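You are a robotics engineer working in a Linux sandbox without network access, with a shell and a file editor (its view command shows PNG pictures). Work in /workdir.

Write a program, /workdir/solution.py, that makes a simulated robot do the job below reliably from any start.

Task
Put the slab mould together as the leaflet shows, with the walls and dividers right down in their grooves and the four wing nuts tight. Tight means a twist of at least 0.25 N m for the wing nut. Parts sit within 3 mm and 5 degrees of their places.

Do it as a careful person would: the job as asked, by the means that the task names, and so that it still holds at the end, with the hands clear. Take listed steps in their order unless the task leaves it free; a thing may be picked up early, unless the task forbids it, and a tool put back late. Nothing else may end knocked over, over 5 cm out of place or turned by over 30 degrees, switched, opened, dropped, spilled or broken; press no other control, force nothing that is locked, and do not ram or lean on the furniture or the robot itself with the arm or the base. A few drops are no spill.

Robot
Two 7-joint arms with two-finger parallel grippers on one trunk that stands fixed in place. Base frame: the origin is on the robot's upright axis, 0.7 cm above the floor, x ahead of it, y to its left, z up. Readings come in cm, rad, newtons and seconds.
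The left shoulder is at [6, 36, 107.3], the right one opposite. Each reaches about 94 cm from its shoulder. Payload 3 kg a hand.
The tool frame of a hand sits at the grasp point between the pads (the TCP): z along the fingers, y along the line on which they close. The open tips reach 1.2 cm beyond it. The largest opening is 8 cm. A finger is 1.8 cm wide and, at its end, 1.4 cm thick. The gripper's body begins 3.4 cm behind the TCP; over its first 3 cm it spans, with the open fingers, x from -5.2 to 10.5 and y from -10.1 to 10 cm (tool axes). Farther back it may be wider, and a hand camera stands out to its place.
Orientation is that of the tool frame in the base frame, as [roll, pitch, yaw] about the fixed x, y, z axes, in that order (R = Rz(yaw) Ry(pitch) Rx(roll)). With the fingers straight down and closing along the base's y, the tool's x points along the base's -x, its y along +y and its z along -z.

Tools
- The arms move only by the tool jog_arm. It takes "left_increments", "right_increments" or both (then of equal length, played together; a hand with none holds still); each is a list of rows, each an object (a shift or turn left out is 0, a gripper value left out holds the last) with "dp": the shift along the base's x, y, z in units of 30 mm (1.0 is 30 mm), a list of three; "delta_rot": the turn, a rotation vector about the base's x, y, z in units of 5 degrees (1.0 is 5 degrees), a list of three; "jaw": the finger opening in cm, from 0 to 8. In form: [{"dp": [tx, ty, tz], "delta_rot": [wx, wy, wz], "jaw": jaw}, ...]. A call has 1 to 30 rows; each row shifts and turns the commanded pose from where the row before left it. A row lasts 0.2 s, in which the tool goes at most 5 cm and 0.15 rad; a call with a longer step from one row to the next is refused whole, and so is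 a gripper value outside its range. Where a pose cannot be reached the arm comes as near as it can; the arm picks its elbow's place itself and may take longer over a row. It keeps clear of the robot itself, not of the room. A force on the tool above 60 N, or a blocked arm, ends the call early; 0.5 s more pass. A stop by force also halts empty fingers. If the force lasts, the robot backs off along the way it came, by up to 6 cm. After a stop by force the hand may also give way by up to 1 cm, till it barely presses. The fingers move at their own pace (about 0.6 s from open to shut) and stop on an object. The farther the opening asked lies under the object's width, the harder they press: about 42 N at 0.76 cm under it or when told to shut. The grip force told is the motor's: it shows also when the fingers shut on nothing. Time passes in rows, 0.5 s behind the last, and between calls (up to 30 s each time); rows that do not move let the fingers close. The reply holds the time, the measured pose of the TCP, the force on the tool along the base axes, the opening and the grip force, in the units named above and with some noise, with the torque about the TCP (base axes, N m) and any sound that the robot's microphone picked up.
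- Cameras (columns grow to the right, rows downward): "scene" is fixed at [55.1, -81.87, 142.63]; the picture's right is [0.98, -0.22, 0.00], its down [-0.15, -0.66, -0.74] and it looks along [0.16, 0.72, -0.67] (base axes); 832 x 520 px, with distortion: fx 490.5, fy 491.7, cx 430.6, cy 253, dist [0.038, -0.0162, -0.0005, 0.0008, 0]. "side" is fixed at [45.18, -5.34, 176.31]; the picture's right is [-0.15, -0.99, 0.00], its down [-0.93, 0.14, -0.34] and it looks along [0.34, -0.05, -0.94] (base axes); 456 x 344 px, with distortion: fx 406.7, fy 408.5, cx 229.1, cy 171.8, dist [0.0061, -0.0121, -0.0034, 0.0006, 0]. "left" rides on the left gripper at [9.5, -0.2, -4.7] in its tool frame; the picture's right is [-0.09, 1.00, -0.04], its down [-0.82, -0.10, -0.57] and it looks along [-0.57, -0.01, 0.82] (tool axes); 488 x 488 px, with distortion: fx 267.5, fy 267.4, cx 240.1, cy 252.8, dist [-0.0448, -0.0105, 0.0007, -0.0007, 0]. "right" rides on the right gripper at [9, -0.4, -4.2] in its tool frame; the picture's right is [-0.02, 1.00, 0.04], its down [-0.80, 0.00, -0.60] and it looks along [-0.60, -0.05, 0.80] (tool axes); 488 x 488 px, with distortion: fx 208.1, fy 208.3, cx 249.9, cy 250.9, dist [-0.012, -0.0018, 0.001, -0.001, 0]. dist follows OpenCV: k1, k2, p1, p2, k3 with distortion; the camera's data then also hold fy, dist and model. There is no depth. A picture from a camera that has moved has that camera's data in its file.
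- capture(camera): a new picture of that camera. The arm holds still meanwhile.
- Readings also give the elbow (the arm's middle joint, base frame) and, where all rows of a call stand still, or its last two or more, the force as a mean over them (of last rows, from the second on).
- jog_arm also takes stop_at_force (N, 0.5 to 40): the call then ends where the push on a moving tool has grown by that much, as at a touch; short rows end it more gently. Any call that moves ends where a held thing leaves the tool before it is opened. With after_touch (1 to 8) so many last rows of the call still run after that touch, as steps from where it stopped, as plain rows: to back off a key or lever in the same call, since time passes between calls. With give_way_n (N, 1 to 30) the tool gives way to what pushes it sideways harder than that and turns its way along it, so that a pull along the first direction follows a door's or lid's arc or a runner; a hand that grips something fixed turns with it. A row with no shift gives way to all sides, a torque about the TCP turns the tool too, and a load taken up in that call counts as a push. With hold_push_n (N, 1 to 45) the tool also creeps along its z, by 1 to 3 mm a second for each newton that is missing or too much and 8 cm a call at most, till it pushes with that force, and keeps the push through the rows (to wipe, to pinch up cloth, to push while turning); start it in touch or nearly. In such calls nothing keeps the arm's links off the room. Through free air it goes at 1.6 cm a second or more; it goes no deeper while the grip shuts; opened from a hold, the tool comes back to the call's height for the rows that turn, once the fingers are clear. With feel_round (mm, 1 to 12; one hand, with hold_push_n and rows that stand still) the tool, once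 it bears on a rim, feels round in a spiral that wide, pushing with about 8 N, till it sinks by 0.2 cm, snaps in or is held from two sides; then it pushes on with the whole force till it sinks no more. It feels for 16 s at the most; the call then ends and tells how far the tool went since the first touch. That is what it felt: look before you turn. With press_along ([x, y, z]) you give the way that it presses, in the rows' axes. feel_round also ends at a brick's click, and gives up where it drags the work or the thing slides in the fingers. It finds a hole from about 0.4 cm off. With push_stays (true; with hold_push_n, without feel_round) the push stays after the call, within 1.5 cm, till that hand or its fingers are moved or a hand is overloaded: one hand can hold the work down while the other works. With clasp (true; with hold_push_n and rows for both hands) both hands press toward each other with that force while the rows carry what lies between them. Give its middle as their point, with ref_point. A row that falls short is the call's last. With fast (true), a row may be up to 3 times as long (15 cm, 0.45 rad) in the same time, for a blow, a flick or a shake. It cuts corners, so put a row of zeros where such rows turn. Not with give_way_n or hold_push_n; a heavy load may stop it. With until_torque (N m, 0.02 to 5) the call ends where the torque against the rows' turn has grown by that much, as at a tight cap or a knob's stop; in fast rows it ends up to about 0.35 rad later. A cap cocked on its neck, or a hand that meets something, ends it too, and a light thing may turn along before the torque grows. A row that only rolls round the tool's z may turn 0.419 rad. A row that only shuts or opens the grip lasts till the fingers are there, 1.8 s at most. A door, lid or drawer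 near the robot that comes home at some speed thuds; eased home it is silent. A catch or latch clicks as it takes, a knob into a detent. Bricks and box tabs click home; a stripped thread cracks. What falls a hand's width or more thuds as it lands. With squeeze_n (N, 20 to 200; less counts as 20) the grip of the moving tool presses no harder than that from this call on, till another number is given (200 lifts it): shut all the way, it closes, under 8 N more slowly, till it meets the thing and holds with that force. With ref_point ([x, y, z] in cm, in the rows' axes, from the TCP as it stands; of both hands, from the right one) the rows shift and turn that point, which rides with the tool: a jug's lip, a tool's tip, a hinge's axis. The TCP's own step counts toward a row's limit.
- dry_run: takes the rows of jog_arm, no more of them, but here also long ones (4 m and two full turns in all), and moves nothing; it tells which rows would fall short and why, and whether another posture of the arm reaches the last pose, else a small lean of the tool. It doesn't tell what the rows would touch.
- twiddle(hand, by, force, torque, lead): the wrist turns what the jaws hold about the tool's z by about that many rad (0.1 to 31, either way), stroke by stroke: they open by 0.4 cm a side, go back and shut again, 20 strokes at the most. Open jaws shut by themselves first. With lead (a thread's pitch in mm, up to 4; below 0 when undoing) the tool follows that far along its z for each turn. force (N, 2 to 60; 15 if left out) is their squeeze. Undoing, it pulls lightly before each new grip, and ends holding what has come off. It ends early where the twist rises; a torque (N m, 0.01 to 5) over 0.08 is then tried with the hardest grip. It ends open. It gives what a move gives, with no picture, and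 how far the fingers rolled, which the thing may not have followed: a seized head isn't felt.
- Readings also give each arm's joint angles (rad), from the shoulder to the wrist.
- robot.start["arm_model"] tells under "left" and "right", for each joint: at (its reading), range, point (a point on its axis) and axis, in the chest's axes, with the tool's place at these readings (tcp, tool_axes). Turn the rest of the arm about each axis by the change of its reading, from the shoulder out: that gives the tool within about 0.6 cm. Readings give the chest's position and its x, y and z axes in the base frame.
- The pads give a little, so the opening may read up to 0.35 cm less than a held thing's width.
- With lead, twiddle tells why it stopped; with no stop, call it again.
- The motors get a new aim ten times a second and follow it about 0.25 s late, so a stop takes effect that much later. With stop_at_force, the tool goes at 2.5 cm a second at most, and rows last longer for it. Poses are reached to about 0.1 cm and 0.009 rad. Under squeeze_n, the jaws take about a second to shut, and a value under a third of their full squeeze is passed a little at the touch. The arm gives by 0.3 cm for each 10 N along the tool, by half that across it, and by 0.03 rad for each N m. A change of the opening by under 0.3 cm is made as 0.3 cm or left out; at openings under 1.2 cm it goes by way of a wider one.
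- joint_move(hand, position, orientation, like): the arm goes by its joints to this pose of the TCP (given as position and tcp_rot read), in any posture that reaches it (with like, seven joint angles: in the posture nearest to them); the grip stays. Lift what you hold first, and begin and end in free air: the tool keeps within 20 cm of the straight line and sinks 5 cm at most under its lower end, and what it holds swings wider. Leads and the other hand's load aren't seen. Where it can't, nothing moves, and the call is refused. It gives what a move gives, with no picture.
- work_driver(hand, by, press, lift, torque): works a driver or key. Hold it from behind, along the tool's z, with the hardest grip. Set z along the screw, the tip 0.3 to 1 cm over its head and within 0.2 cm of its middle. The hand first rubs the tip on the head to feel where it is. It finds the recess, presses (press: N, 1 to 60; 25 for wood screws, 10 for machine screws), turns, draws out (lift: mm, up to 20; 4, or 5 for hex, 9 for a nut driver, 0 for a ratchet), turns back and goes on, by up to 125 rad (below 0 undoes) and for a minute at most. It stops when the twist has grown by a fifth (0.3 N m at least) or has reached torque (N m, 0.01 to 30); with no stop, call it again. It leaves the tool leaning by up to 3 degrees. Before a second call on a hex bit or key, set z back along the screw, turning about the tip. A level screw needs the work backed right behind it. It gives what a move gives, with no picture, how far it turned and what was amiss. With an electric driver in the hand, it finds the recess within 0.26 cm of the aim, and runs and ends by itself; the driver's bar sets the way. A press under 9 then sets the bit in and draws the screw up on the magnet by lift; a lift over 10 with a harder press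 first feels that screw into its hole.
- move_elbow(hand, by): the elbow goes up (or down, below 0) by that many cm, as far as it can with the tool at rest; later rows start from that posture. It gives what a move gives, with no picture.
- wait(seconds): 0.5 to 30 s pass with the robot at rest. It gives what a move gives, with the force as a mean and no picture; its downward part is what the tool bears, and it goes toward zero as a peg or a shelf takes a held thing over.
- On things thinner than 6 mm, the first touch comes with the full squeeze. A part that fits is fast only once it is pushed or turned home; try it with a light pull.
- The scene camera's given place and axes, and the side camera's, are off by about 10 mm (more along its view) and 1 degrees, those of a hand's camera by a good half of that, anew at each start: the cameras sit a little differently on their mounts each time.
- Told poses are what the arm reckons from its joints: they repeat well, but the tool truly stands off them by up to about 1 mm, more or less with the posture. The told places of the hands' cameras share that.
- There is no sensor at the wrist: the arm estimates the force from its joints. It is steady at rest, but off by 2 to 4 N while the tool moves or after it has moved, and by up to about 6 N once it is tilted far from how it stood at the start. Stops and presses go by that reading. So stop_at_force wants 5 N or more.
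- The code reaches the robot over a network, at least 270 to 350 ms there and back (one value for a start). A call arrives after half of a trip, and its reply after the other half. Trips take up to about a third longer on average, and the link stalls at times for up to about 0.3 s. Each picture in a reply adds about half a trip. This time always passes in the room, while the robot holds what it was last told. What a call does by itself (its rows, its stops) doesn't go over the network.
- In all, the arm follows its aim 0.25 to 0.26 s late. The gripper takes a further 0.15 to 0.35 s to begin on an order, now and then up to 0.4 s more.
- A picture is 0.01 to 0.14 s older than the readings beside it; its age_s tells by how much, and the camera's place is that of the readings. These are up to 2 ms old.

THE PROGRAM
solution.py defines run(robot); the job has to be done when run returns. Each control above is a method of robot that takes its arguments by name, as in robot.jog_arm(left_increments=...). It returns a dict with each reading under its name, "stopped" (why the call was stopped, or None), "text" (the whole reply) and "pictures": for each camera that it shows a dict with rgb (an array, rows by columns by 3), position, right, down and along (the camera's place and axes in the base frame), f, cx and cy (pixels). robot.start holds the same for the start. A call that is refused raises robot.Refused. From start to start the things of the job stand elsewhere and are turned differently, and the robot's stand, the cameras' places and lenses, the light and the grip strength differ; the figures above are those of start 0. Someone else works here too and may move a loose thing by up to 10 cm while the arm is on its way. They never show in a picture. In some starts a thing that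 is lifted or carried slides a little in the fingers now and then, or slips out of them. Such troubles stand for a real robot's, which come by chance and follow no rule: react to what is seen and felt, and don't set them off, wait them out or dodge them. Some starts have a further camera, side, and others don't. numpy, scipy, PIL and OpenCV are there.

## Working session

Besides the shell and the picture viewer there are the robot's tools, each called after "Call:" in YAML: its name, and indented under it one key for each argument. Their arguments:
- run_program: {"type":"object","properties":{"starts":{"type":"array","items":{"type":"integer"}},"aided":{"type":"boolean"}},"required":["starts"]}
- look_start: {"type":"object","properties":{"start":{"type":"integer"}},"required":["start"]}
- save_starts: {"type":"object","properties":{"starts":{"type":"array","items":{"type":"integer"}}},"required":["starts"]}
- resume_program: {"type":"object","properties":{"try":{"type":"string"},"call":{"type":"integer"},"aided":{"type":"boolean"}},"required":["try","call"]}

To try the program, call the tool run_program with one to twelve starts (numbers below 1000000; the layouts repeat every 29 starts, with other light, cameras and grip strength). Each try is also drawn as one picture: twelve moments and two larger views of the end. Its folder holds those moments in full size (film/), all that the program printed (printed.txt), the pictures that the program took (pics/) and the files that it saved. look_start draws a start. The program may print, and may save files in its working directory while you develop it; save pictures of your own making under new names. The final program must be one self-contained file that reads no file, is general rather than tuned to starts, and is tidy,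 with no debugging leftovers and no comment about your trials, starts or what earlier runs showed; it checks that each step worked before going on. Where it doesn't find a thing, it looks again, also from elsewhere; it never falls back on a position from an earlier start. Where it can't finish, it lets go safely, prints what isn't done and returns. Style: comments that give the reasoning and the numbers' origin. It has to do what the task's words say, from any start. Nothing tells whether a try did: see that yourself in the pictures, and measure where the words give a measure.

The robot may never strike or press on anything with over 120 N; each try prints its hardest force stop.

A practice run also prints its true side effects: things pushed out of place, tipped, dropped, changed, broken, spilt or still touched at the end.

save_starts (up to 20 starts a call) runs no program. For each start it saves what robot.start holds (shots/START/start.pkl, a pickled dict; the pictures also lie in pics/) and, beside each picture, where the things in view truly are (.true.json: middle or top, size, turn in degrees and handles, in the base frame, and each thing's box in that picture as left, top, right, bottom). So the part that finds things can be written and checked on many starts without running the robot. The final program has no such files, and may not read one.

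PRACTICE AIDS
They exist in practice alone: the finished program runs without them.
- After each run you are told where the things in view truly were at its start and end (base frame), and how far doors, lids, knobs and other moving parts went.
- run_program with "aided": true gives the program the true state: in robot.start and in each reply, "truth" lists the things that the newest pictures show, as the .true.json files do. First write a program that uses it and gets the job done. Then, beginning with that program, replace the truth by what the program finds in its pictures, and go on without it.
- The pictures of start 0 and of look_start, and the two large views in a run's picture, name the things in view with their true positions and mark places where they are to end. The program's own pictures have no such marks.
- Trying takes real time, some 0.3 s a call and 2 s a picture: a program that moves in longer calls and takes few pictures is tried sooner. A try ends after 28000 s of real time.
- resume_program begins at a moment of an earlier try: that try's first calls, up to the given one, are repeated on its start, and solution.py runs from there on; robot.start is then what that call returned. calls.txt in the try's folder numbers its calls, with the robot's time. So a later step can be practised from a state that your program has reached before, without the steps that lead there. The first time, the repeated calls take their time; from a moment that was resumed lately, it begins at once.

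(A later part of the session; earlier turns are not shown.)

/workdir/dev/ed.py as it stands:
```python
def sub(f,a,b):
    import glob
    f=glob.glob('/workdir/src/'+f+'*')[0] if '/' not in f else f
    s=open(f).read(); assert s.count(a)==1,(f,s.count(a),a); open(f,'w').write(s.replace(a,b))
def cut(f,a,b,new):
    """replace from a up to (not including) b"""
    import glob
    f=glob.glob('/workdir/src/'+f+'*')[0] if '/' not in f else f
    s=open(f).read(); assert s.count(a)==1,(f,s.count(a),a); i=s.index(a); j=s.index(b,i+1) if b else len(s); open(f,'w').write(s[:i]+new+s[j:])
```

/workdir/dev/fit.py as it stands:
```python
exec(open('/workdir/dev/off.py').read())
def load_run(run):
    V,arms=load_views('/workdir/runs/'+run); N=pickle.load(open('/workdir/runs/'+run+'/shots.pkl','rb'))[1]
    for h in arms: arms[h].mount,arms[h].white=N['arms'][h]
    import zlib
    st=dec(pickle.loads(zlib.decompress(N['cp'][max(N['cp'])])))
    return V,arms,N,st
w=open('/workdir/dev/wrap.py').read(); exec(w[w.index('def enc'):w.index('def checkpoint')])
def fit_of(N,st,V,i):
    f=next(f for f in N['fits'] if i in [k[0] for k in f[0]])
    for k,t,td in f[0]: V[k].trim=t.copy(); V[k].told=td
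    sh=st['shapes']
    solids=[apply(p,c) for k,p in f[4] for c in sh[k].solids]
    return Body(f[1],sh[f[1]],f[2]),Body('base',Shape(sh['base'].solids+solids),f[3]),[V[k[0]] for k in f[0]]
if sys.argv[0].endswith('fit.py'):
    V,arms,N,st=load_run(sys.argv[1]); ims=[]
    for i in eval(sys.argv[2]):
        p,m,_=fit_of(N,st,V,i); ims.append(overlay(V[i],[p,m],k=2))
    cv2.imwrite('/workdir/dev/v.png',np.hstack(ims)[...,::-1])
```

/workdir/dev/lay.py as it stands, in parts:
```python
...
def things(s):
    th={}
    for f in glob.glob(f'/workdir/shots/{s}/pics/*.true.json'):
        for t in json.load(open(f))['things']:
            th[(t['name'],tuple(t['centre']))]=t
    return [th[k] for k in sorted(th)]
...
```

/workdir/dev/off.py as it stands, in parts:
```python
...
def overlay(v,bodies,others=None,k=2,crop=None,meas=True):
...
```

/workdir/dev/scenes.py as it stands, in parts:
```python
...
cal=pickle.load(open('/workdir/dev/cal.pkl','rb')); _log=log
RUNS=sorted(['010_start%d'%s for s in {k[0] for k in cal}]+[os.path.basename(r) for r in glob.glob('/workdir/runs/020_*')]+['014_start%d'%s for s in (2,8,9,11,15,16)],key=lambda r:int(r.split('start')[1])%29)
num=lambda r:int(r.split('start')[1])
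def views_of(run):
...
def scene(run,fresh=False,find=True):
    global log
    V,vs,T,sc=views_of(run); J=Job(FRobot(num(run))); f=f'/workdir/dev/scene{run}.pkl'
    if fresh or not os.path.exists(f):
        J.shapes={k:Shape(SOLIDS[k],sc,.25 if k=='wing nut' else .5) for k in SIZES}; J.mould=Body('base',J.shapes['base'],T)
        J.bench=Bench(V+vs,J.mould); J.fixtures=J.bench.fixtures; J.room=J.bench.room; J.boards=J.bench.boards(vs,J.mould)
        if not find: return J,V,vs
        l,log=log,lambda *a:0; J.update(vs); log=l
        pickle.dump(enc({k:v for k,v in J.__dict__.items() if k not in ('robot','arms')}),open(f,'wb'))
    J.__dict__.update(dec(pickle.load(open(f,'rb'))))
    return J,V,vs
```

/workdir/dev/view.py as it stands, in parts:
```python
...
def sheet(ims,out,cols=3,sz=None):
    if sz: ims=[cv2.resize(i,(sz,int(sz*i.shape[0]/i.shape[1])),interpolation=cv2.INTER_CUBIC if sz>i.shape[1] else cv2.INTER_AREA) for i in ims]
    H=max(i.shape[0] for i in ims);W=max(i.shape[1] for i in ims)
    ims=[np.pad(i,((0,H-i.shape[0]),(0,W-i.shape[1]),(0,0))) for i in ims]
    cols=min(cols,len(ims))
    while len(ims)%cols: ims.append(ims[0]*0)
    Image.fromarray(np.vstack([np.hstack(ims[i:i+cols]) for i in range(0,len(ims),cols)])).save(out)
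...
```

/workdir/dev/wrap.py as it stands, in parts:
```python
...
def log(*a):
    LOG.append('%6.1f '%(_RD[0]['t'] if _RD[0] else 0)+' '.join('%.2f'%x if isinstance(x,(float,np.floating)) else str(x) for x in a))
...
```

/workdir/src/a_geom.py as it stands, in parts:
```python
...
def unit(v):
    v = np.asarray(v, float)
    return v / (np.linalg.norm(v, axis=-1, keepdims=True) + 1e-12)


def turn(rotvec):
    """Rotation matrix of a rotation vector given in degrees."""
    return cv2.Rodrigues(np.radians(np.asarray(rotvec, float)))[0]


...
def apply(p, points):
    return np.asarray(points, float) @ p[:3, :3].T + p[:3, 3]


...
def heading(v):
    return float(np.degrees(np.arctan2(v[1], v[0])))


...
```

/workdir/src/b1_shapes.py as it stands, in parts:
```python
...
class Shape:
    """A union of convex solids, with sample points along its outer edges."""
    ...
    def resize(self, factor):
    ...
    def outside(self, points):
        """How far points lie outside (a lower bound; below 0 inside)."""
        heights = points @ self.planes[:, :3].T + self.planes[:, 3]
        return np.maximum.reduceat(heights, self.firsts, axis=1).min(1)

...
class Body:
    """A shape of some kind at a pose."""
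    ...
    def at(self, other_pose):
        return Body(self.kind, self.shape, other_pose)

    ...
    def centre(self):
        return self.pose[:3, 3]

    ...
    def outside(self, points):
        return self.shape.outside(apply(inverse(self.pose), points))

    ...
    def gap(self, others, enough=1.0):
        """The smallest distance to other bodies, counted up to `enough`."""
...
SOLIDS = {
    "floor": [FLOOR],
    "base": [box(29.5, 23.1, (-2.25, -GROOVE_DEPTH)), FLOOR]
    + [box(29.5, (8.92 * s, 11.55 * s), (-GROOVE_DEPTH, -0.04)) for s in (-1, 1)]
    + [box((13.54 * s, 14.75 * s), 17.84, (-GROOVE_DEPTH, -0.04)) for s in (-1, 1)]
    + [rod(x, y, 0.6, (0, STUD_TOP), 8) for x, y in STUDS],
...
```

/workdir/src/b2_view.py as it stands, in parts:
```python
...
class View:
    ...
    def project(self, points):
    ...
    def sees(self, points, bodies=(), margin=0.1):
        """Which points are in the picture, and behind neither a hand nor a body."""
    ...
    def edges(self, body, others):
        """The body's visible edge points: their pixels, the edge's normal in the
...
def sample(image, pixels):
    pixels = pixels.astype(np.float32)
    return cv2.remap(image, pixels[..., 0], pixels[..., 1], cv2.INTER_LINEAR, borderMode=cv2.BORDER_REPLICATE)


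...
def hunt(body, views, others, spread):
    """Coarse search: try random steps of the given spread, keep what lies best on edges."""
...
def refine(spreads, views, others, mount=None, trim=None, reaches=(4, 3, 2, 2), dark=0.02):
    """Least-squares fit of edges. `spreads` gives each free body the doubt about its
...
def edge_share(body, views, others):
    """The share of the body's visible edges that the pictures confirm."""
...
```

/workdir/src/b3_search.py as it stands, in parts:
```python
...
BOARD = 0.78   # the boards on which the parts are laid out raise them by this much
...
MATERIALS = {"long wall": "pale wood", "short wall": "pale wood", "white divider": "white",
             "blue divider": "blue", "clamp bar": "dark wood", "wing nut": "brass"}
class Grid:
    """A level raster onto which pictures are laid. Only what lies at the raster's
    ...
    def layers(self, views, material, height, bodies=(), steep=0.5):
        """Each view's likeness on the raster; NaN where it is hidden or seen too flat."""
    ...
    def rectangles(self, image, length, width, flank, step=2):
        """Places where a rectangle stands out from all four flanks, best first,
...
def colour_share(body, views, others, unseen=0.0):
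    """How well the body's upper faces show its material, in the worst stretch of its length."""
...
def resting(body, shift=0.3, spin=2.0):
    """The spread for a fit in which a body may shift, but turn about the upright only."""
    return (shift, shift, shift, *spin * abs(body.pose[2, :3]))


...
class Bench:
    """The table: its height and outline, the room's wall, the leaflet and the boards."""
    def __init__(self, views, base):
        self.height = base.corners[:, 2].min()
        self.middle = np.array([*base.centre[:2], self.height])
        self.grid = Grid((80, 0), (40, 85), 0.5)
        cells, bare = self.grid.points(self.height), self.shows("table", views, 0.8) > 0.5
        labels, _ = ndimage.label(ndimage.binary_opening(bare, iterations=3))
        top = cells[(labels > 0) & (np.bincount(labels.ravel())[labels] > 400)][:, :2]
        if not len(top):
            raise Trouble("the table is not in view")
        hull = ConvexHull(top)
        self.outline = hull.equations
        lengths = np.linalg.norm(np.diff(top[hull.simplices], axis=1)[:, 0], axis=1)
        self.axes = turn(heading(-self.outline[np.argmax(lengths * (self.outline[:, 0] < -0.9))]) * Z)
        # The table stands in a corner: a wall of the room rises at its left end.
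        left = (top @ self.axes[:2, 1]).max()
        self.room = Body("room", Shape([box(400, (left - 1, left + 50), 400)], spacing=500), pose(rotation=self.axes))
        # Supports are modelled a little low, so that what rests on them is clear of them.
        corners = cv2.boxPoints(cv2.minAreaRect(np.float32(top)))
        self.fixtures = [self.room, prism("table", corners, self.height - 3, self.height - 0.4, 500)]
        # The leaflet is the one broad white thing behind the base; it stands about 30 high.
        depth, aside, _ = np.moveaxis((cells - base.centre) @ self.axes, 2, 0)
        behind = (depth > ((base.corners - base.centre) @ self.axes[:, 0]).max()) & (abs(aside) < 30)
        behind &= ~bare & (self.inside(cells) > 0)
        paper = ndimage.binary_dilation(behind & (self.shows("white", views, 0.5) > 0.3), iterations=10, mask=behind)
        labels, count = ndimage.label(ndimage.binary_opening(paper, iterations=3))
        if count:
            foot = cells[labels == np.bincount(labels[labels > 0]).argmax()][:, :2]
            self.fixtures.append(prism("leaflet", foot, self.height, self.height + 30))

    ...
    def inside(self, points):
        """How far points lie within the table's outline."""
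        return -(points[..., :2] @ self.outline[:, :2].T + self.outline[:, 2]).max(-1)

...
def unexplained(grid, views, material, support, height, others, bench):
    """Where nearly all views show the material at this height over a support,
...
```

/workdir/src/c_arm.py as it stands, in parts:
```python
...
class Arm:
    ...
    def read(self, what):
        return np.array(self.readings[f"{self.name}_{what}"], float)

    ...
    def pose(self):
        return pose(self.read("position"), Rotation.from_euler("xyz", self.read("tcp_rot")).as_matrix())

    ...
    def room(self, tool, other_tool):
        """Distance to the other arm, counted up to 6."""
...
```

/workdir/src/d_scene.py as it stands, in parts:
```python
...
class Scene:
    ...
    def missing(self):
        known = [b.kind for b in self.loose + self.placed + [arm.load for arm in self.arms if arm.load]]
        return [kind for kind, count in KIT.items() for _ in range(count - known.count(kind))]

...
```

```bash
cd /workdir && python3 - <<'EOF'
exec(open('dev/ed.py').read())
cut('b3','        hull = ConvexHull(top)\n','        # The table stands in a corner','''        self.outline = ConvexHull(top).equations
        # Its axes are those along which most of the top lies right at the front and left edges.
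        def along_edges(axes):
            reach = top @ axes[:2, :2] * (-1, 1)
            return (reach > reach.max(0) - 1.5).sum()

        self.axes = max((turn(yaw * Z) for yaw in np.arange(-15, 15.1, 0.5)), key=along_edges)
''')
EOF
cat > /tmp/t1.py <<'EOF'
exec(open('/workdir/dev/scenes.py').read())
for run in RUNS[int(sys.argv[1])::2]:
    V,vs,T,sc=views_of(run); m=Body('base',Shape(SOLIDS['base'],sc),T)
    o=[]
    for views in (V,V+vs):
        b=Bench(views,m); o.append('yaw %5.1f mould-wall %.1f sh-wall %.1f front %.1f leaf %d'%(heading(b.axes[:,0]),b.room.outside(m.centre[None])[0],b.room.outside(np.array([[6,36,107.]]))[0],b.inside(m.centre),len(b.fixtures)-2))
    print(run,num(run)%29,len(V),len(vs),' | '.join(o),flush=True)
EOF
export OMP_NUM_THREADS=1; (python3 /tmp/t1.py 0 > /tmp/o0 & python3 /tmp/t1.py 1 > /tmp/o1; wait); cat /tmp/o0 /tmp/o1 | sort -k2 -n
```

```text
010_start0 0 10 12 yaw  -4.5 mould-wall 60.4 sh-wall 18.5 front 27.5 leaf 1 | yaw  -4.5 mould-wall 60.8 sh-wall 18.9 front 27.6 leaf 1
010_start1 1 10 12 yaw  -6.0 mould-wall 57.1 sh-wall 15.6 front 22.8 leaf 1 | yaw  -6.5 mould-wall 64.0 sh-wall 23.1 front 22.8 leaf 1
014_start2 2 13 12 yaw   0.5 mould-wall 59.4 sh-wall 20.0 front 21.1 leaf 1 | yaw   0.5 mould-wall 59.4 sh-wall 19.9 front 21.1 leaf 1
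010_start3 3 10 12 yaw  -3.5 mould-wall 53.1 sh-wall 17.7 front 24.3 leaf 1 | yaw  -3.5 mould-wall 59.7 sh-wall 24.3 front 24.3 leaf 1
010_start4 4 10 12 yaw  -6.5 mould-wall 54.1 sh-wall 28.7 front 25.5 leaf 1 | yaw  -6.5 mould-wall 58.9 sh-wall 33.6 front 25.7 leaf 1
020_start34 5 12 12 yaw   7.0 mould-wall 61.1 sh-wall 15.8 front 23.5 leaf 1 | yaw   7.0 mould-wall 61.2 sh-wall 15.9 front 23.4 leaf 1
010_start6 6 10 12 yaw   3.5 mould-wall 58.8 sh-wall 17.0 front 22.7 leaf 1 | yaw   3.5 mould-wall 59.0 sh-wall 17.2 front 22.7 leaf 1
010_start7 7 10 12 yaw  -6.5 mould-wall 40.4 sh-wall 8.5 front 29.0 leaf 1 | yaw  -7.0 mould-wall 57.8 sh-wall 26.6 front 29.0 leaf 1
014_start8 8 13 12 yaw   2.0 mould-wall 60.3 sh-wall 29.3 front 22.5 leaf 1 | yaw   2.0 mould-wall 60.5 sh-wall 29.5 front 22.4 leaf 1
014_start9 9 12 12 yaw  -6.0 mould-wall 60.2 sh-wall 32.0 front 22.8 leaf 1 | yaw  -6.0 mould-wall 60.5 sh-wall 32.3 front 22.8 leaf 1
010_start10 10 10 12 yaw   5.5 mould-wall 44.8 sh-wall 14.6 front 23.4 leaf 1 | yaw   5.5 mould-wall 57.9 sh-wall 27.7 front 23.4 leaf 1
014_start11 11 12 3 yaw   2.0 mould-wall 57.4 sh-wall 22.4 front 26.5 leaf 1 | yaw   2.5 mould-wall 57.1 sh-wall 21.5 front 26.5 leaf 1
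010_start12 12 10 12 yaw  -1.5 mould-wall 46.9 sh-wall 11.4 front 24.6 leaf 1 | yaw  -1.5 mould-wall 58.0 sh-wall 22.5 front 24.6 leaf 1
010_start13 13 10 12 yaw  -1.5 mould-wall 59.4 sh-wall 29.9 front 21.6 leaf 1 | yaw  -1.0 mould-wall 59.9 sh-wall 29.7 front 21.6 leaf 1
010_start14 14 10 12 yaw   2.0 mould-wall 52.6 sh-wall 19.3 front 21.3 leaf 1 | yaw   2.0 mould-wall 59.0 sh-wall 25.7 front 21.3 leaf 1
014_start15 15 13 12 yaw   2.5 mould-wall 59.2 sh-wall 27.6 front 24.2 leaf 1 | yaw   3.0 mould-wall 59.3 sh-wall 27.1 front 24.2 leaf 1
010_start16 16 10 12 yaw  -7.0 mould-wall 58.7 sh-wall 22.1 front 21.3 leaf 1 | yaw  -7.0 mould-wall 59.1 sh-wall 22.5 front 21.5 leaf 1
014_start16 16 13 12 yaw  -7.0 mould-wall 58.9 sh-wall 22.4 front 21.4 leaf 1 | yaw  -7.0 mould-wall 58.8 sh-wall 22.3 front 21.4 leaf 1
020_start46 17 13 12 yaw   1.5 mould-wall 61.2 sh-wall 19.3 front 21.4 leaf 1 | yaw   1.5 mould-wall 61.3 sh-wall 19.4 front 21.4 leaf 1
020_start47 18 13 12 yaw   2.5 mould-wall 58.5 sh-wall 28.1 front 24.3 leaf 1 | yaw   2.5 mould-wall 58.6 sh-wall 28.2 front 24.3 leaf 1
020_start48 19 13 6 yaw   2.5 mould-wall 60.8 sh-wall 12.9 front 25.6 leaf 1 | yaw   2.5 mould-wall 60.8 sh-wall 12.9 front 25.6 leaf 1
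020_start49 20 12 12 yaw   3.5 mould-wall 58.1 sh-wall 19.8 front 25.1 leaf 1 | yaw   3.0 mould-wall 58.4 sh-wall 20.7 front 25.0 leaf 1
020_start50 21 13 12 yaw  -2.0 mould-wall 59.8 sh-wall 15.8 front 24.4 leaf 1 | yaw  -2.0 mould-wall 59.8 sh-wall 15.8 front 24.5 leaf 1
020_start51 22 12 12 yaw  -4.5 mould-wall 60.5 sh-wall 25.3 front 26.3 leaf 1 | yaw  -4.5 mould-wall 60.7 sh-wall 25.4 front 26.3 leaf 1
020_start52 23 13 12 yaw  -7.0 mould-wall 58.2 sh-wall 27.8 front 22.9 leaf 1 | yaw  -7.0 mould-wall 58.2 sh-wall 27.8 front 22.9 leaf 1
020_start53 24 12 12 yaw   0.5 mould-wall 59.5 sh-wall 29.0 front 24.3 leaf 1 | yaw   0.5 mould-wall 59.5 sh-wall 29.0 front 24.2 leaf 1
010_start25 25 10 12 yaw  -1.5 mould-wall 53.8 sh-wall 19.8 front 25.1 leaf 1 | yaw  -1.5 mould-wall 56.7 sh-wall 22.7 front 25.2 leaf 1
020_start55 26 13 12 yaw   1.0 mould-wall 58.2 sh-wall 28.1 front 25.5 leaf 1 | yaw   1.5 mould-wall 58.0 sh-wall 27.3 front 25.5 leaf 1
020_start56 27 12 12 yaw   0.0 mould-wall 59.9 sh-wall 13.5 front 22.3 leaf 1 | yaw   0.0 mould-wall 59.9 sh-wall 13.5 front 22.3 leaf 1
020_start57 28 13 12 yaw   6.5 mould-wall 57.1 sh-wall 20.2 front 23.0 leaf 1 | yaw   6.5 mould-wall 57.4 sh-wall 20.4 front 23.0 leaf 1
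```

View /workdir/start0/pics/000_scene.png

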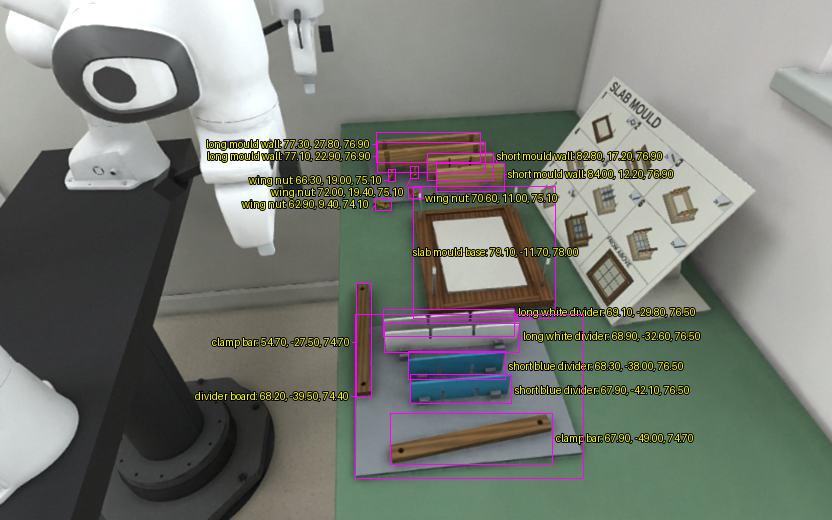

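```bash
cd /workdir && cat dev/lay.py | head -20; python3 - <<'EOF'
s=open('/workdir/dev/scenes.py').read()
s=s.replace("for s in (2,8,9,11,15,16)","for s in (2,8,9,11,15)")
open('/workdir/dev/scenes.py','w').write(s)
EOF
grep -n "CHECKPOINT\|TROUBLE" runs/014_start11/log.txt | head -5
cat > /tmp/t2.py <<'EOF'
exec(open('/workdir/dev/scenes.py').read())
def hue(body,views,others):
    upward = (body.shape.normals @ body.pose[2, :3]).max(1) > 0.6
    pts = apply(body.pose,(body.shape.points - 0.15 * body.shape.normals.sum(1))[upward]) + 0.1 * Z; o=[]
    for v in views:
        seen=v.sees(pts,[b for b in others if b is not body],0)&(unit(v.pose[:3,3]-pts)[:,2]>.5)
        if seen.any(): o+=list(np.log(sample(v.light,v.project(pts[seen])[None])[0]/v.arm.white+.01)/2.2)
    r,g,b=np.median(o,0); return (r-g)/(r-b),np.exp(r)
for run in RUNS[int(sys.argv[1])::2]:
    J,V,vs=scene(run,fresh=True); o=[]
    for b in J.loose:
        if b.kind=='wing nut': continue
        oth=J.things(but=[b])
        o.append('%s e%.2f c%.2f'%(b.kind[:2],edge_share(b,vs,oth),colour_share(b,vs,oth))+(' h%.2f b%.2f'%hue(b,vs,oth) if 'wood' in MATERIALS[b.kind] else ''))
    print('%2d'%(num(run)%29),' | '.join(o).replace('0.','.'),J.missing(),flush=True)
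EOF
export OMP_NUM_THREADS=1; (python3 /tmp/t2.py 0 > /tmp/o0 & python3 /tmp/t2.py 1 > /tmp/o1; wait); cat /tmp/o0 /tmp/o1 | sort -n
```

```text
import json,glob,numpy as np,cv2,pickle
from PIL import Image
def things(s):
    th={}
    for f in glob.glob(f'/workdir/shots/{s}/pics/*.true.json'):
        for t in json.load(open(f))['things']:
            th[(t['name'],tuple(t['centre']))]=t
    return [th[k] for k in sorted(th)]
if __name__=='__main__':
    col={'slab':(120,60,20),'long m':(220,160,60),'short m':(220,160,60),'long w':(0,0,0),'short b':(0,100,255),'clamp':(160,80,40),'wing':(255,0,0),'div':(180,180,180),'wall':(180,180,180)}
    S=sorted(int(x.split('/')[-1]) for x in glob.glob('/workdir/shots/*'))
    ims=[]
    k=3.2
    for s in S:
        im=np.full((190,380,3),255,np.uint8)
        T=things(s)
        for t in T:
            c=[v for n,v in col.items() if t['name'].startswith(n)]
            c=c[0] if c else (0,200,0)
            if t['name']=='wing nut' and t['tilt']==0: c=(0,160,0)
1:   0.0 CHECKPOINT 0 survey cpu 0
8:  88.7 TROUBLE the left hand did not arrive: stopped in row 5 (left hand): the arm was blocked (forearm on something outside); the commanded pose is now the measured one
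9:  88.7 CHECKPOINT 36 survey cpu 3
16: 182.4 TROUBLE the left hand did not arrive: stopped in row 7 (left hand): the arm was blocked (forearm on something outside); the commanded pose is now the measured one
17: 182.4 CHECKPOINT 72 survey cpu 6
 0 lo e.83 c1.00 h.41 b.81 | lo e.89 c1.00 h.40 b.79 | sh e.79 c1.00 h.40 b.83 | sh e.78 c1.00 h.40 b.82 | wh e.82 c.90 | wh e.80 c.92 | bl e.92 c1.00 | bl e.82 c1.00 | cl e.95 c.97 h.55 b.57 | cl e.79 c1.00 h.48 b.51 []
 1 lo e.67 c1.00 h.40 b.73 | lo e.64 c1.00 h.39 b.69 | sh e.70 c1.00 h.38 b.77 | sh e.64 c.99 h.37 b.78 | wh e.83 c.90 | wh e.80 c.90 | bl e.87 c.98 | bl e.88 c1.00 | cl e.93 c1.00 h.62 b.49 | cl e.89 c.91 h.72 b.45 []
 2 lo e.78 c1.00 h.45 b.72 | lo e.79 c1.00 h.43 b.69 | sh e.75 c1.00 h.43 b.74 | sh e.75 c1.00 h.43 b.76 | wh e.84 c.93 | wh e.84 c.91 | bl e.81 c1.00 | bl e.85 c1.00 | cl e.88 c.97 h.67 b.61 | cl e.78 c.89 h.72 b.56 []
 3 lo e.76 c1.00 h.45 b.80 | lo e.75 c1.00 h.46 b.75 | sh e.74 c1.00 h.46 b.77 | sh e.83 c1.00 h.44 b.79 | wh e.80 c.95 | wh e.83 c.92 | bl e.79 c1.00 | bl e.83 c1.00 | cl e.81 c1.00 h.60 b.54 | cl e.93 c.91 h.66 b.52 []
 4 lo e.86 c1.00 h.33 b.74 | lo e.78 c1.00 h.33 b.79 | sh e.85 c1.00 h.33 b.78 | sh e.87 c1.00 h.32 b.77 | wh e.74 c.71 | wh e.82 c.78 | bl e.87 c1.00 | bl e.83 c.96 | cl e.88 c.96 h.56 b.54 | cl e.87 c.96 h.62 b.50 []
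 5 lo e.83 c1.00 h.51 b.76 | lo e.79 c1.00 h.51 b.72 | sh e.78 c1.00 h.48 b.78 | sh e.76 c1.00 h.51 b.80 | wh e.82 c.88 | wh e.79 c.88 | bl e.75 c1.00 | bl e.83 c.99 | cl e.90 c.93 h.49 b.54 | cl e.84 c.69 h.53 b.51 []
 6 lo e.90 c1.00 h.38 b.74 | lo e.88 c1.00 h.39 b.71 | sh e.79 c1.00 h.38 b.75 | sh e.85 c1.00 h.37 b.75 | wh e.76 c.87 | wh e.78 c.85 | bl e.89 c1.00 | bl e.87 c1.00 | cl e.92 c1.00 h.65 b.60 | cl e.91 c.88 h.69 b.53 []
 7 lo e.82 c1.00 h.45 b.80 | lo e.89 c1.00 h.46 b.78 | sh e.82 c1.00 h.43 b.83 | sh e.79 c1.00 h.43 b.85 | wh e.86 c.95 | wh e.83 c.92 | bl e.89 c1.00 | bl e.85 c1.00 | cl e.91 c1.00 h.53 b.56 | cl e.93 c.90 h.60 b.55 []
 8 lo e.82 c1.00 h.56 b.65 | lo e.82 c1.00 h.56 b.62 | sh e.71 c1.00 h.53 b.66 | sh e.74 c1.00 h.54 b.66 | wh e.76 c.87 | wh e.78 c.83 | bl e.87 c.91 | bl e.81 c.83 | cl e.78 c.99 h.64 b.57 | cl e.78 c.95 h.71 b.53 []
 9 lo e.83 c1.00 h.31 b.84 | lo e.88 c1.00 h.32 b.81 | sh e.78 c1.00 h.30 b.82 | sh e.74 c1.00 h.31 b.82 | wh e.78 c.92 | wh e.79 c.88 | bl e.81 c.84 | bl e.75 c.90 | cl e.93 c1.00 h.55 b.56 | cl e.88 c.98 h.60 b.53 []
10 lo e.80 c1.00 h.43 b.78 | lo e.80 c1.00 h.44 b.81 | sh e.77 c1.00 h.43 b.83 | sh e.81 c1.00 h.43 b.84 | wh e.75 c.87 | wh e.65 c.95 | bl e.84 c1.00 | bl e.76 c1.00 | cl e.90 c.97 h.61 b.57 | cl e.83 c.93 h.64 b.54 []
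11 lo e.88 c1.00 h.38 b.61 | lo e.82 c1.00 h.40 b.59 | sh e.73 c1.00 h.37 b.63 ['short wall', 'white divider', 'white divider', 'blue divider', 'blue divider', 'clamp bar', 'clamp bar']
12 lo e.86 c1.00 h.37 b.68 | lo e.91 c.99 h.39 b.65 | sh e.80 c1.00 h.36 b.70 | sh e.83 c1.00 h.36 b.69 | wh e.79 c.90 | wh e.80 c.89 | bl e.81 c.99 | bl e.85 c1.00 | cl e.85 c1.00 h.52 b.60 | cl e.84 c.90 h.57 b.54 []
13 lo e.88 c1.00 h.28 b.71 | lo e.90 c1.00 h.29 b.70 | sh e.83 c1.00 h.26 b.71 | sh e.76 c1.00 h.29 b.71 | wh e.75 c.90 | wh e.79 c.92 | bl e.82 c1.00 | bl e.81 c1.00 | cl e.93 c.94 h.71 b.56 | cl e.86 c.90 h.74 b.51 []
14 lo e.85 c1.00 h.43 b.79 | lo e.91 c1.00 h.42 b.79 | sh e.74 c1.00 h.42 b.81 | sh e.81 c1.00 h.43 b.80 | wh e.76 c.93 | wh e.83 c.95 | bl e.86 c.97 | bl e.88 c1.00 | cl e.94 c.99 h.54 b.57 | cl e.80 c.85 h.61 b.51 []
15 lo e.88 c1.00 h.29 b.75 | lo e.84 c1.00 h.29 b.79 | sh e.76 c1.00 h.28 b.81 | sh e.84 c1.00 h.27 b.80 | wh e.78 c.92 | wh e.78 c.97 | bl e.88 c1.00 | bl e.81 c1.00 | cl e.95 c1.00 h.72 b.61 | cl e.92 c.96 h.76 b.58 []
16 lo e.88 c1.00 h.48 b.64 | lo e.81 c1.00 h.49 b.66 | sh e.83 c1.00 h.47 b.68 | sh e.78 c1.00 h.46 b.67 | wh e.79 c.93 | wh e.82 c.95 | bl e.82 c1.00 | bl e.85 c1.00 | cl e.95 c1.00 h.54 b.59 | cl e.96 c.95 h.66 b.55 []
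17 lo e.83 c1.00 h.35 b.66 | lo e.83 c1.00 h.38 b.61 | sh e.79 c1.00 h.34 b.69 | sh e.80 c1.00 h.34 b.69 | wh e.77 c.94 | wh e.80 c.91 | bl e.80 c1.00 | bl e.76 c1.00 | cl e.86 c.96 h.52 b.63 | cl e.79 c.76 h.56 b.57 []
18 lo e.85 c1.00 h.44 b.66 | lo e.86 c1.00 h.44 b.63 | sh e.82 c1.00 h.42 b.66 | sh e.76 c1.00 h.43 b.68 | wh e.81 c.89 | wh e.78 c.90 | bl e.83 c.94 | bl e.88 c.94 | cl e.86 c1.00 h.74 b.58 | cl e.88 c.70 h.86 b.55 []
19 sh e.34 c.56 h.58 b.55 | wh e.86 c.96 | wh e.71 c.93 | bl e.85 c1.00 | bl e.82 c1.00 | cl e.90 c1.00 h.64 b.58 ['long wall', 'long wall', 'short wall', 'clamp bar', 'wing nut', 'wing nut', 'wing nut', 'wing nut']
20 lo e.85 c1.00 h.31 b.67 | lo e.83 c1.00 h.32 b.63 | sh e.81 c1.00 h.30 b.70 | sh e.89 c1.00 h.30 b.68 | wh e.81 c.90 | wh e.76 c.90 | bl e.78 c1.00 | bl e.81 c1.00 | cl e.81 c.99 h.52 b.54 | cl e.90 c.87 h.58 b.51 []
21 lo e.79 c1.00 h.42 b.77 | lo e.83 c1.00 h.43 b.73 | sh e.79 c1.00 h.40 b.79 | sh e.80 c1.00 h.42 b.81 | wh e.78 c.90 | wh e.79 c.90 | bl e.84 c1.00 | bl e.76 c.98 | cl e.85 c1.00 h.65 b.59 | cl e.75 c.89 h.71 b.53 []
22 lo e.83 c1.00 h.38 b.72 | lo e.89 c1.00 h.38 b.70 | sh e.76 c1.00 h.36 b.73 | sh e.77 c1.00 h.37 b.75 | wh e.78 c.88 | wh e.75 c.90 | bl e.86 c1.00 | bl e.80 c1.00 | cl e.89 c.92 h.83 b.52 | cl e.87 c.92 h.85 b.46 []
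23 lo e.81 c1.00 h.42 b.74 | lo e.85 c1.00 h.43 b.73 | sh e.77 c1.00 h.43 b.77 | sh e.80 c1.00 h.42 b.75 | wh e.87 c.95 | wh e.86 c.94 | bl e.85 c1.00 | bl e.87 c1.00 | cl e.83 c1.00 h.50 b.57 | cl e.84 c.92 h.56 b.53 []
24 lo e.79 c1.00 h.43 b.88 | lo e.85 c1.00 h.44 b.83 | sh e.79 c1.00 h.43 b.89 | sh e.77 c1.00 h.42 b.89 | wh e.82 c.98 | wh e.84 c.98 | bl e.86 c1.00 | bl e.75 c1.00 | cl e.79 c1.00 h.51 b.71 | cl e.64 c.93 h.59 b.65 []
25 lo e.90 c1.00 h.56 b.75 | lo e.83 c.98 h.54 b.70 | sh e.84 c1.00 h.52 b.78 | sh e.85 c1.00 h.53 b.79 | wh e.81 c.90 | wh e.85 c.89 | bl e.77 c1.00 | bl e.83 c1.00 | cl e.91 c.97 h.71 b.55 | cl e.83 c.92 h.73 b.52 []
26 lo e.62 c.97 h.55 b.75 | lo e.61 c.96 h.55 b.73 | sh e.60 c.99 h.54 b.78 | sh e.63 c.98 h.54 b.75 | wh e.81 c.91 | wh e.77 c.90 | bl e.83 c.99 | bl e.78 c1.00 | cl e.82 c.93 h.51 b.59 | cl e.84 c.87 h.54 b.51 []
27 lo e.84 c1.00 h.40 b.72 | lo e.82 c1.00 h.39 b.76 | sh e.84 c1.00 h.39 b.78 | sh e.85 c1.00 h.38 b.77 | wh e.84 c.96 | wh e.83 c.92 | bl e.88 c1.00 | bl e.86 c1.00 | cl e.95 c.95 h.76 b.55 | cl e.90 c.88 h.80 b.48 []
28 lo e.92 c1.00 h.37 b.78 | lo e.84 c1.00 h.37 b.83 | sh e.87 c1.00 h.36 b.87 | sh e.78 c1.00 h.36 b.90 | wh e.81 c.94 | wh e.85 c.90 | bl e.78 c.96 | bl e.77 c.98 | cl e.86 c1.00 h.65 b.65 | cl e.75 c.89 h.74 b.62 []
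```

```bash
cd /workdir && grep "found white" runs/020_start48/log.txt; cat > /tmp/t3.py <<'EOF'
exec(open('/workdir/dev/scenes.py').read())
J,V,vs=scene('020_start48')
for b in J.loose: print(b.kind,b.centre,b.pose[2,:3])
print([ (t['name'],t['centre']) for t in things(19) if 'white' in t['name']])
sheet([overlay(v,J.loose,k=1) for v in vs],'/workdir/dev/v.png',3)
EOF
python3 /tmp/t3.py
```

```text
 103.9   found white divider (array([ 73.17, -33.01,  77.24]), 4, array([0., 0., 1.]))
 103.9   found white divider (array([ 63.08, -28.3 ,  77.23]), 7, array([ 0.,  0., -1.]))
short wall [ 74.057 -44.997  78.82 ] [0. 0. 1.]
white divider [ 73.171 -33.013  77.239] [0. 0. 1.]
white divider [ 63.078 -28.301  77.227] [ 0.  0. -1.]
blue divider [ 73.384 -37.018  77.236] [0. 0. 1.]
blue divider [ 73.639 -41.027  77.232] [0. 0. 1.]
clamp bar [ 74.06  -49.09   75.427] [0. 0. 1.]
[('long white divider', [70.6, -27.5, 77.3]), ('long white divider', [73.2, -33.0, 77.3])]
```

View /workdir/dev/v.png

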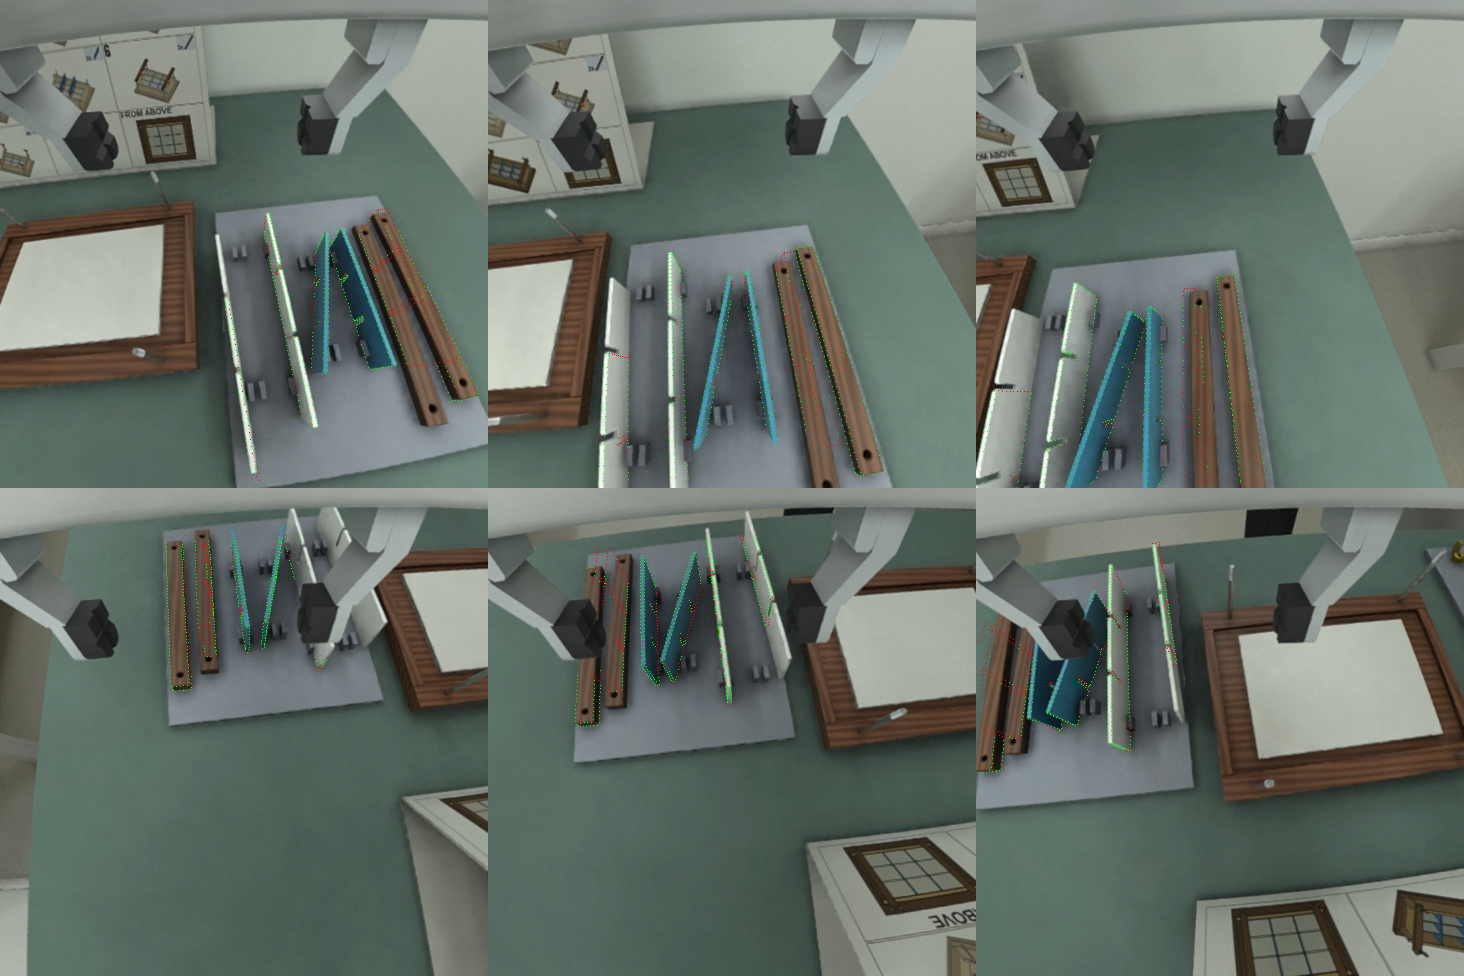

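```bash
cd /workdir && cat > /tmp/t3.py <<'EOF'
exec(open('/workdir/dev/scenes.py').read())
J,V,vs=scene('020_start48')
J.loose=J.loose[1:2]
grid=Grid((72,-35),(25,15),.25); ims=[]
for sup in J.bench.height+np.array([0,BOARD]):
    im=unexplained(grid,vs,'white',sup,4.9*J.mould.shape.scale,J.things(),J.bench); ims.append(im)
    print(np.array(grid.rectangles(im,22.2*J.mould.shape.scale,.4,.7)))
L=grid.layers(vs,'white',sup+4.8,J.things(),steep=.6)
ims+= [np.nan_to_num(l,nan=.2) for l in L[1:]]
cv2.imwrite('/workdir/dev/v.png',cv2.resize((np.hstack(ims)*255).astype('uint8'),None,fx=1.5,fy=1.5))
EOF
python3 /tmp/t3.py
```

```text
[]
[[  0.775  71.514 -27.433   6.   ]
 [  0.367  78.157 -26.84    2.   ]
 [  0.331  79.163 -26.143  12.   ]
 [  0.325  64.335 -28.528  12.   ]
 [  0.284  80.25  -27.      0.   ]]
```

View /workdir/dev/v.png

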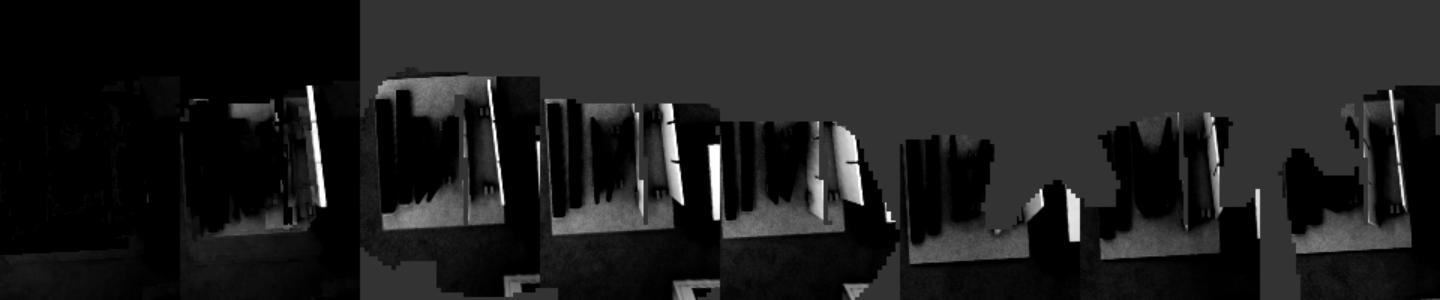

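```bash
cd /workdir && cat >> /tmp/t3.py <<'EOF'
th=Body('white divider',J.shapes['white divider'],None); oth=J.things()
for m,x,y,yaw in grid.rectangles(im,22.2*J.mould.shape.scale,.4,.7):
    b=th.at(pose((x,y,sup+th.shape.size[2]/2),turn(yaw*Z)))
    hunt(b, vs, oth, resting(b, 0.25, 1.0)); refine({b: resting(b)}, vs, oth, reaches=(3, 2, 2))
    print(m,b.centre,edge_share(b,vs,oth),colour_share(b,vs,oth),[(o.kind,round(b.gap([o]),2)) for o in oth])
EOF
python3 /tmp/t3.py | tail -5
```

```text
0.7750315070152283 [ 70.558 -27.414  77.227] 0.8798988621997471 0.9882352941176471 [('room', 1.0), ('table', 1.0), ('leaflet', 1.0), ('board', np.float64(0.29)), ('base', 1.0), ('white divider', 1.0)]
0.3667464554309845 [ 77.885 -26.535  77.227] 0.5482546201232033 0.05555555555555555 [('room', 1.0), ('table', 1.0), ('leaflet', 1.0), ('board', np.float64(0.29)), ('base', 1.0), ('white divider', 1.0)]
0.33062705397605896 [ 79.589 -26.328  77.23 ] 0.4465725806451613 0.058823529411764705 [('room', 1.0), ('table', 1.0), ('leaflet', 1.0), ('board', np.float64(0.29)), ('base', 1.0), ('white divider', 1.0)]
0.32526257634162903 [ 64.216 -28.17   77.229] 0.7200736648250461 0.8857142857142857 [('room', 1.0), ('table', 1.0), ('leaflet', 1.0), ('board', np.float64(0.29)), ('base', 1.0), ('white divider', 1.0)]
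0.2839212417602539 [ 80.291 -26.266  77.229] 0.41543026706231456 0.0392156862745098 [('room', 1.0), ('table', 1.0), ('leaflet', 1.0), ('board', np.float64(0.29)), ('base', 1.0), ('white divider', 1.0)]
```

```bash
cd /workdir && sed -i 's/J.loose=J.loose\[1:2\]/J.loose=J.loose[0:2]/; s/grid=Grid((72,-35),(25,15),.25)/grid=Grid((72,0),(32,72),.25)/' /tmp/t3.py && python3 /tmp/t3.py | cut -c1-120
```

```text
[[  0.139  97.875 -10.875  90.   ]
 [  0.134  97.809 -16.039  94.   ]]
[[  0.721  72.067 -27.413   6.   ]
 [  0.381  76.192 -27.092   2.   ]
 [  0.322  62.737 -28.778  12.   ]
 [  0.308  78.299 -26.237  12.   ]
 [  0.239  71.051 -28.09   14.   ]]
0.7211847901344299 [ 72.727 -27.155  77.229] 0.6479357798165137 0.4166666666666667 [('room', 1.0), ('table', 1.0), ('lea
0.38106971979141235 [ 76.434 -26.714  77.227] 0.5274611398963731 0.12745098039215685 [('room', 1.0), ('table', 1.0), ('l
0.3222397565841675 [ 63.015 -28.313  77.227] 0.7134268537074149 0.9821428571428571 [('room', 1.0), ('table', 1.0), ('lea
0.3078729510307312 [ 77.884 -26.534  77.227] 0.5492813141683778 0.05555555555555555 [('room', 1.0), ('table', 1.0), ('le
0.23910853266716003 [ 70.607 -27.664  77.233] 0.47732997481108314 0.23529411764705882 [('room', 1.0), ('table', 1.0), ('
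```

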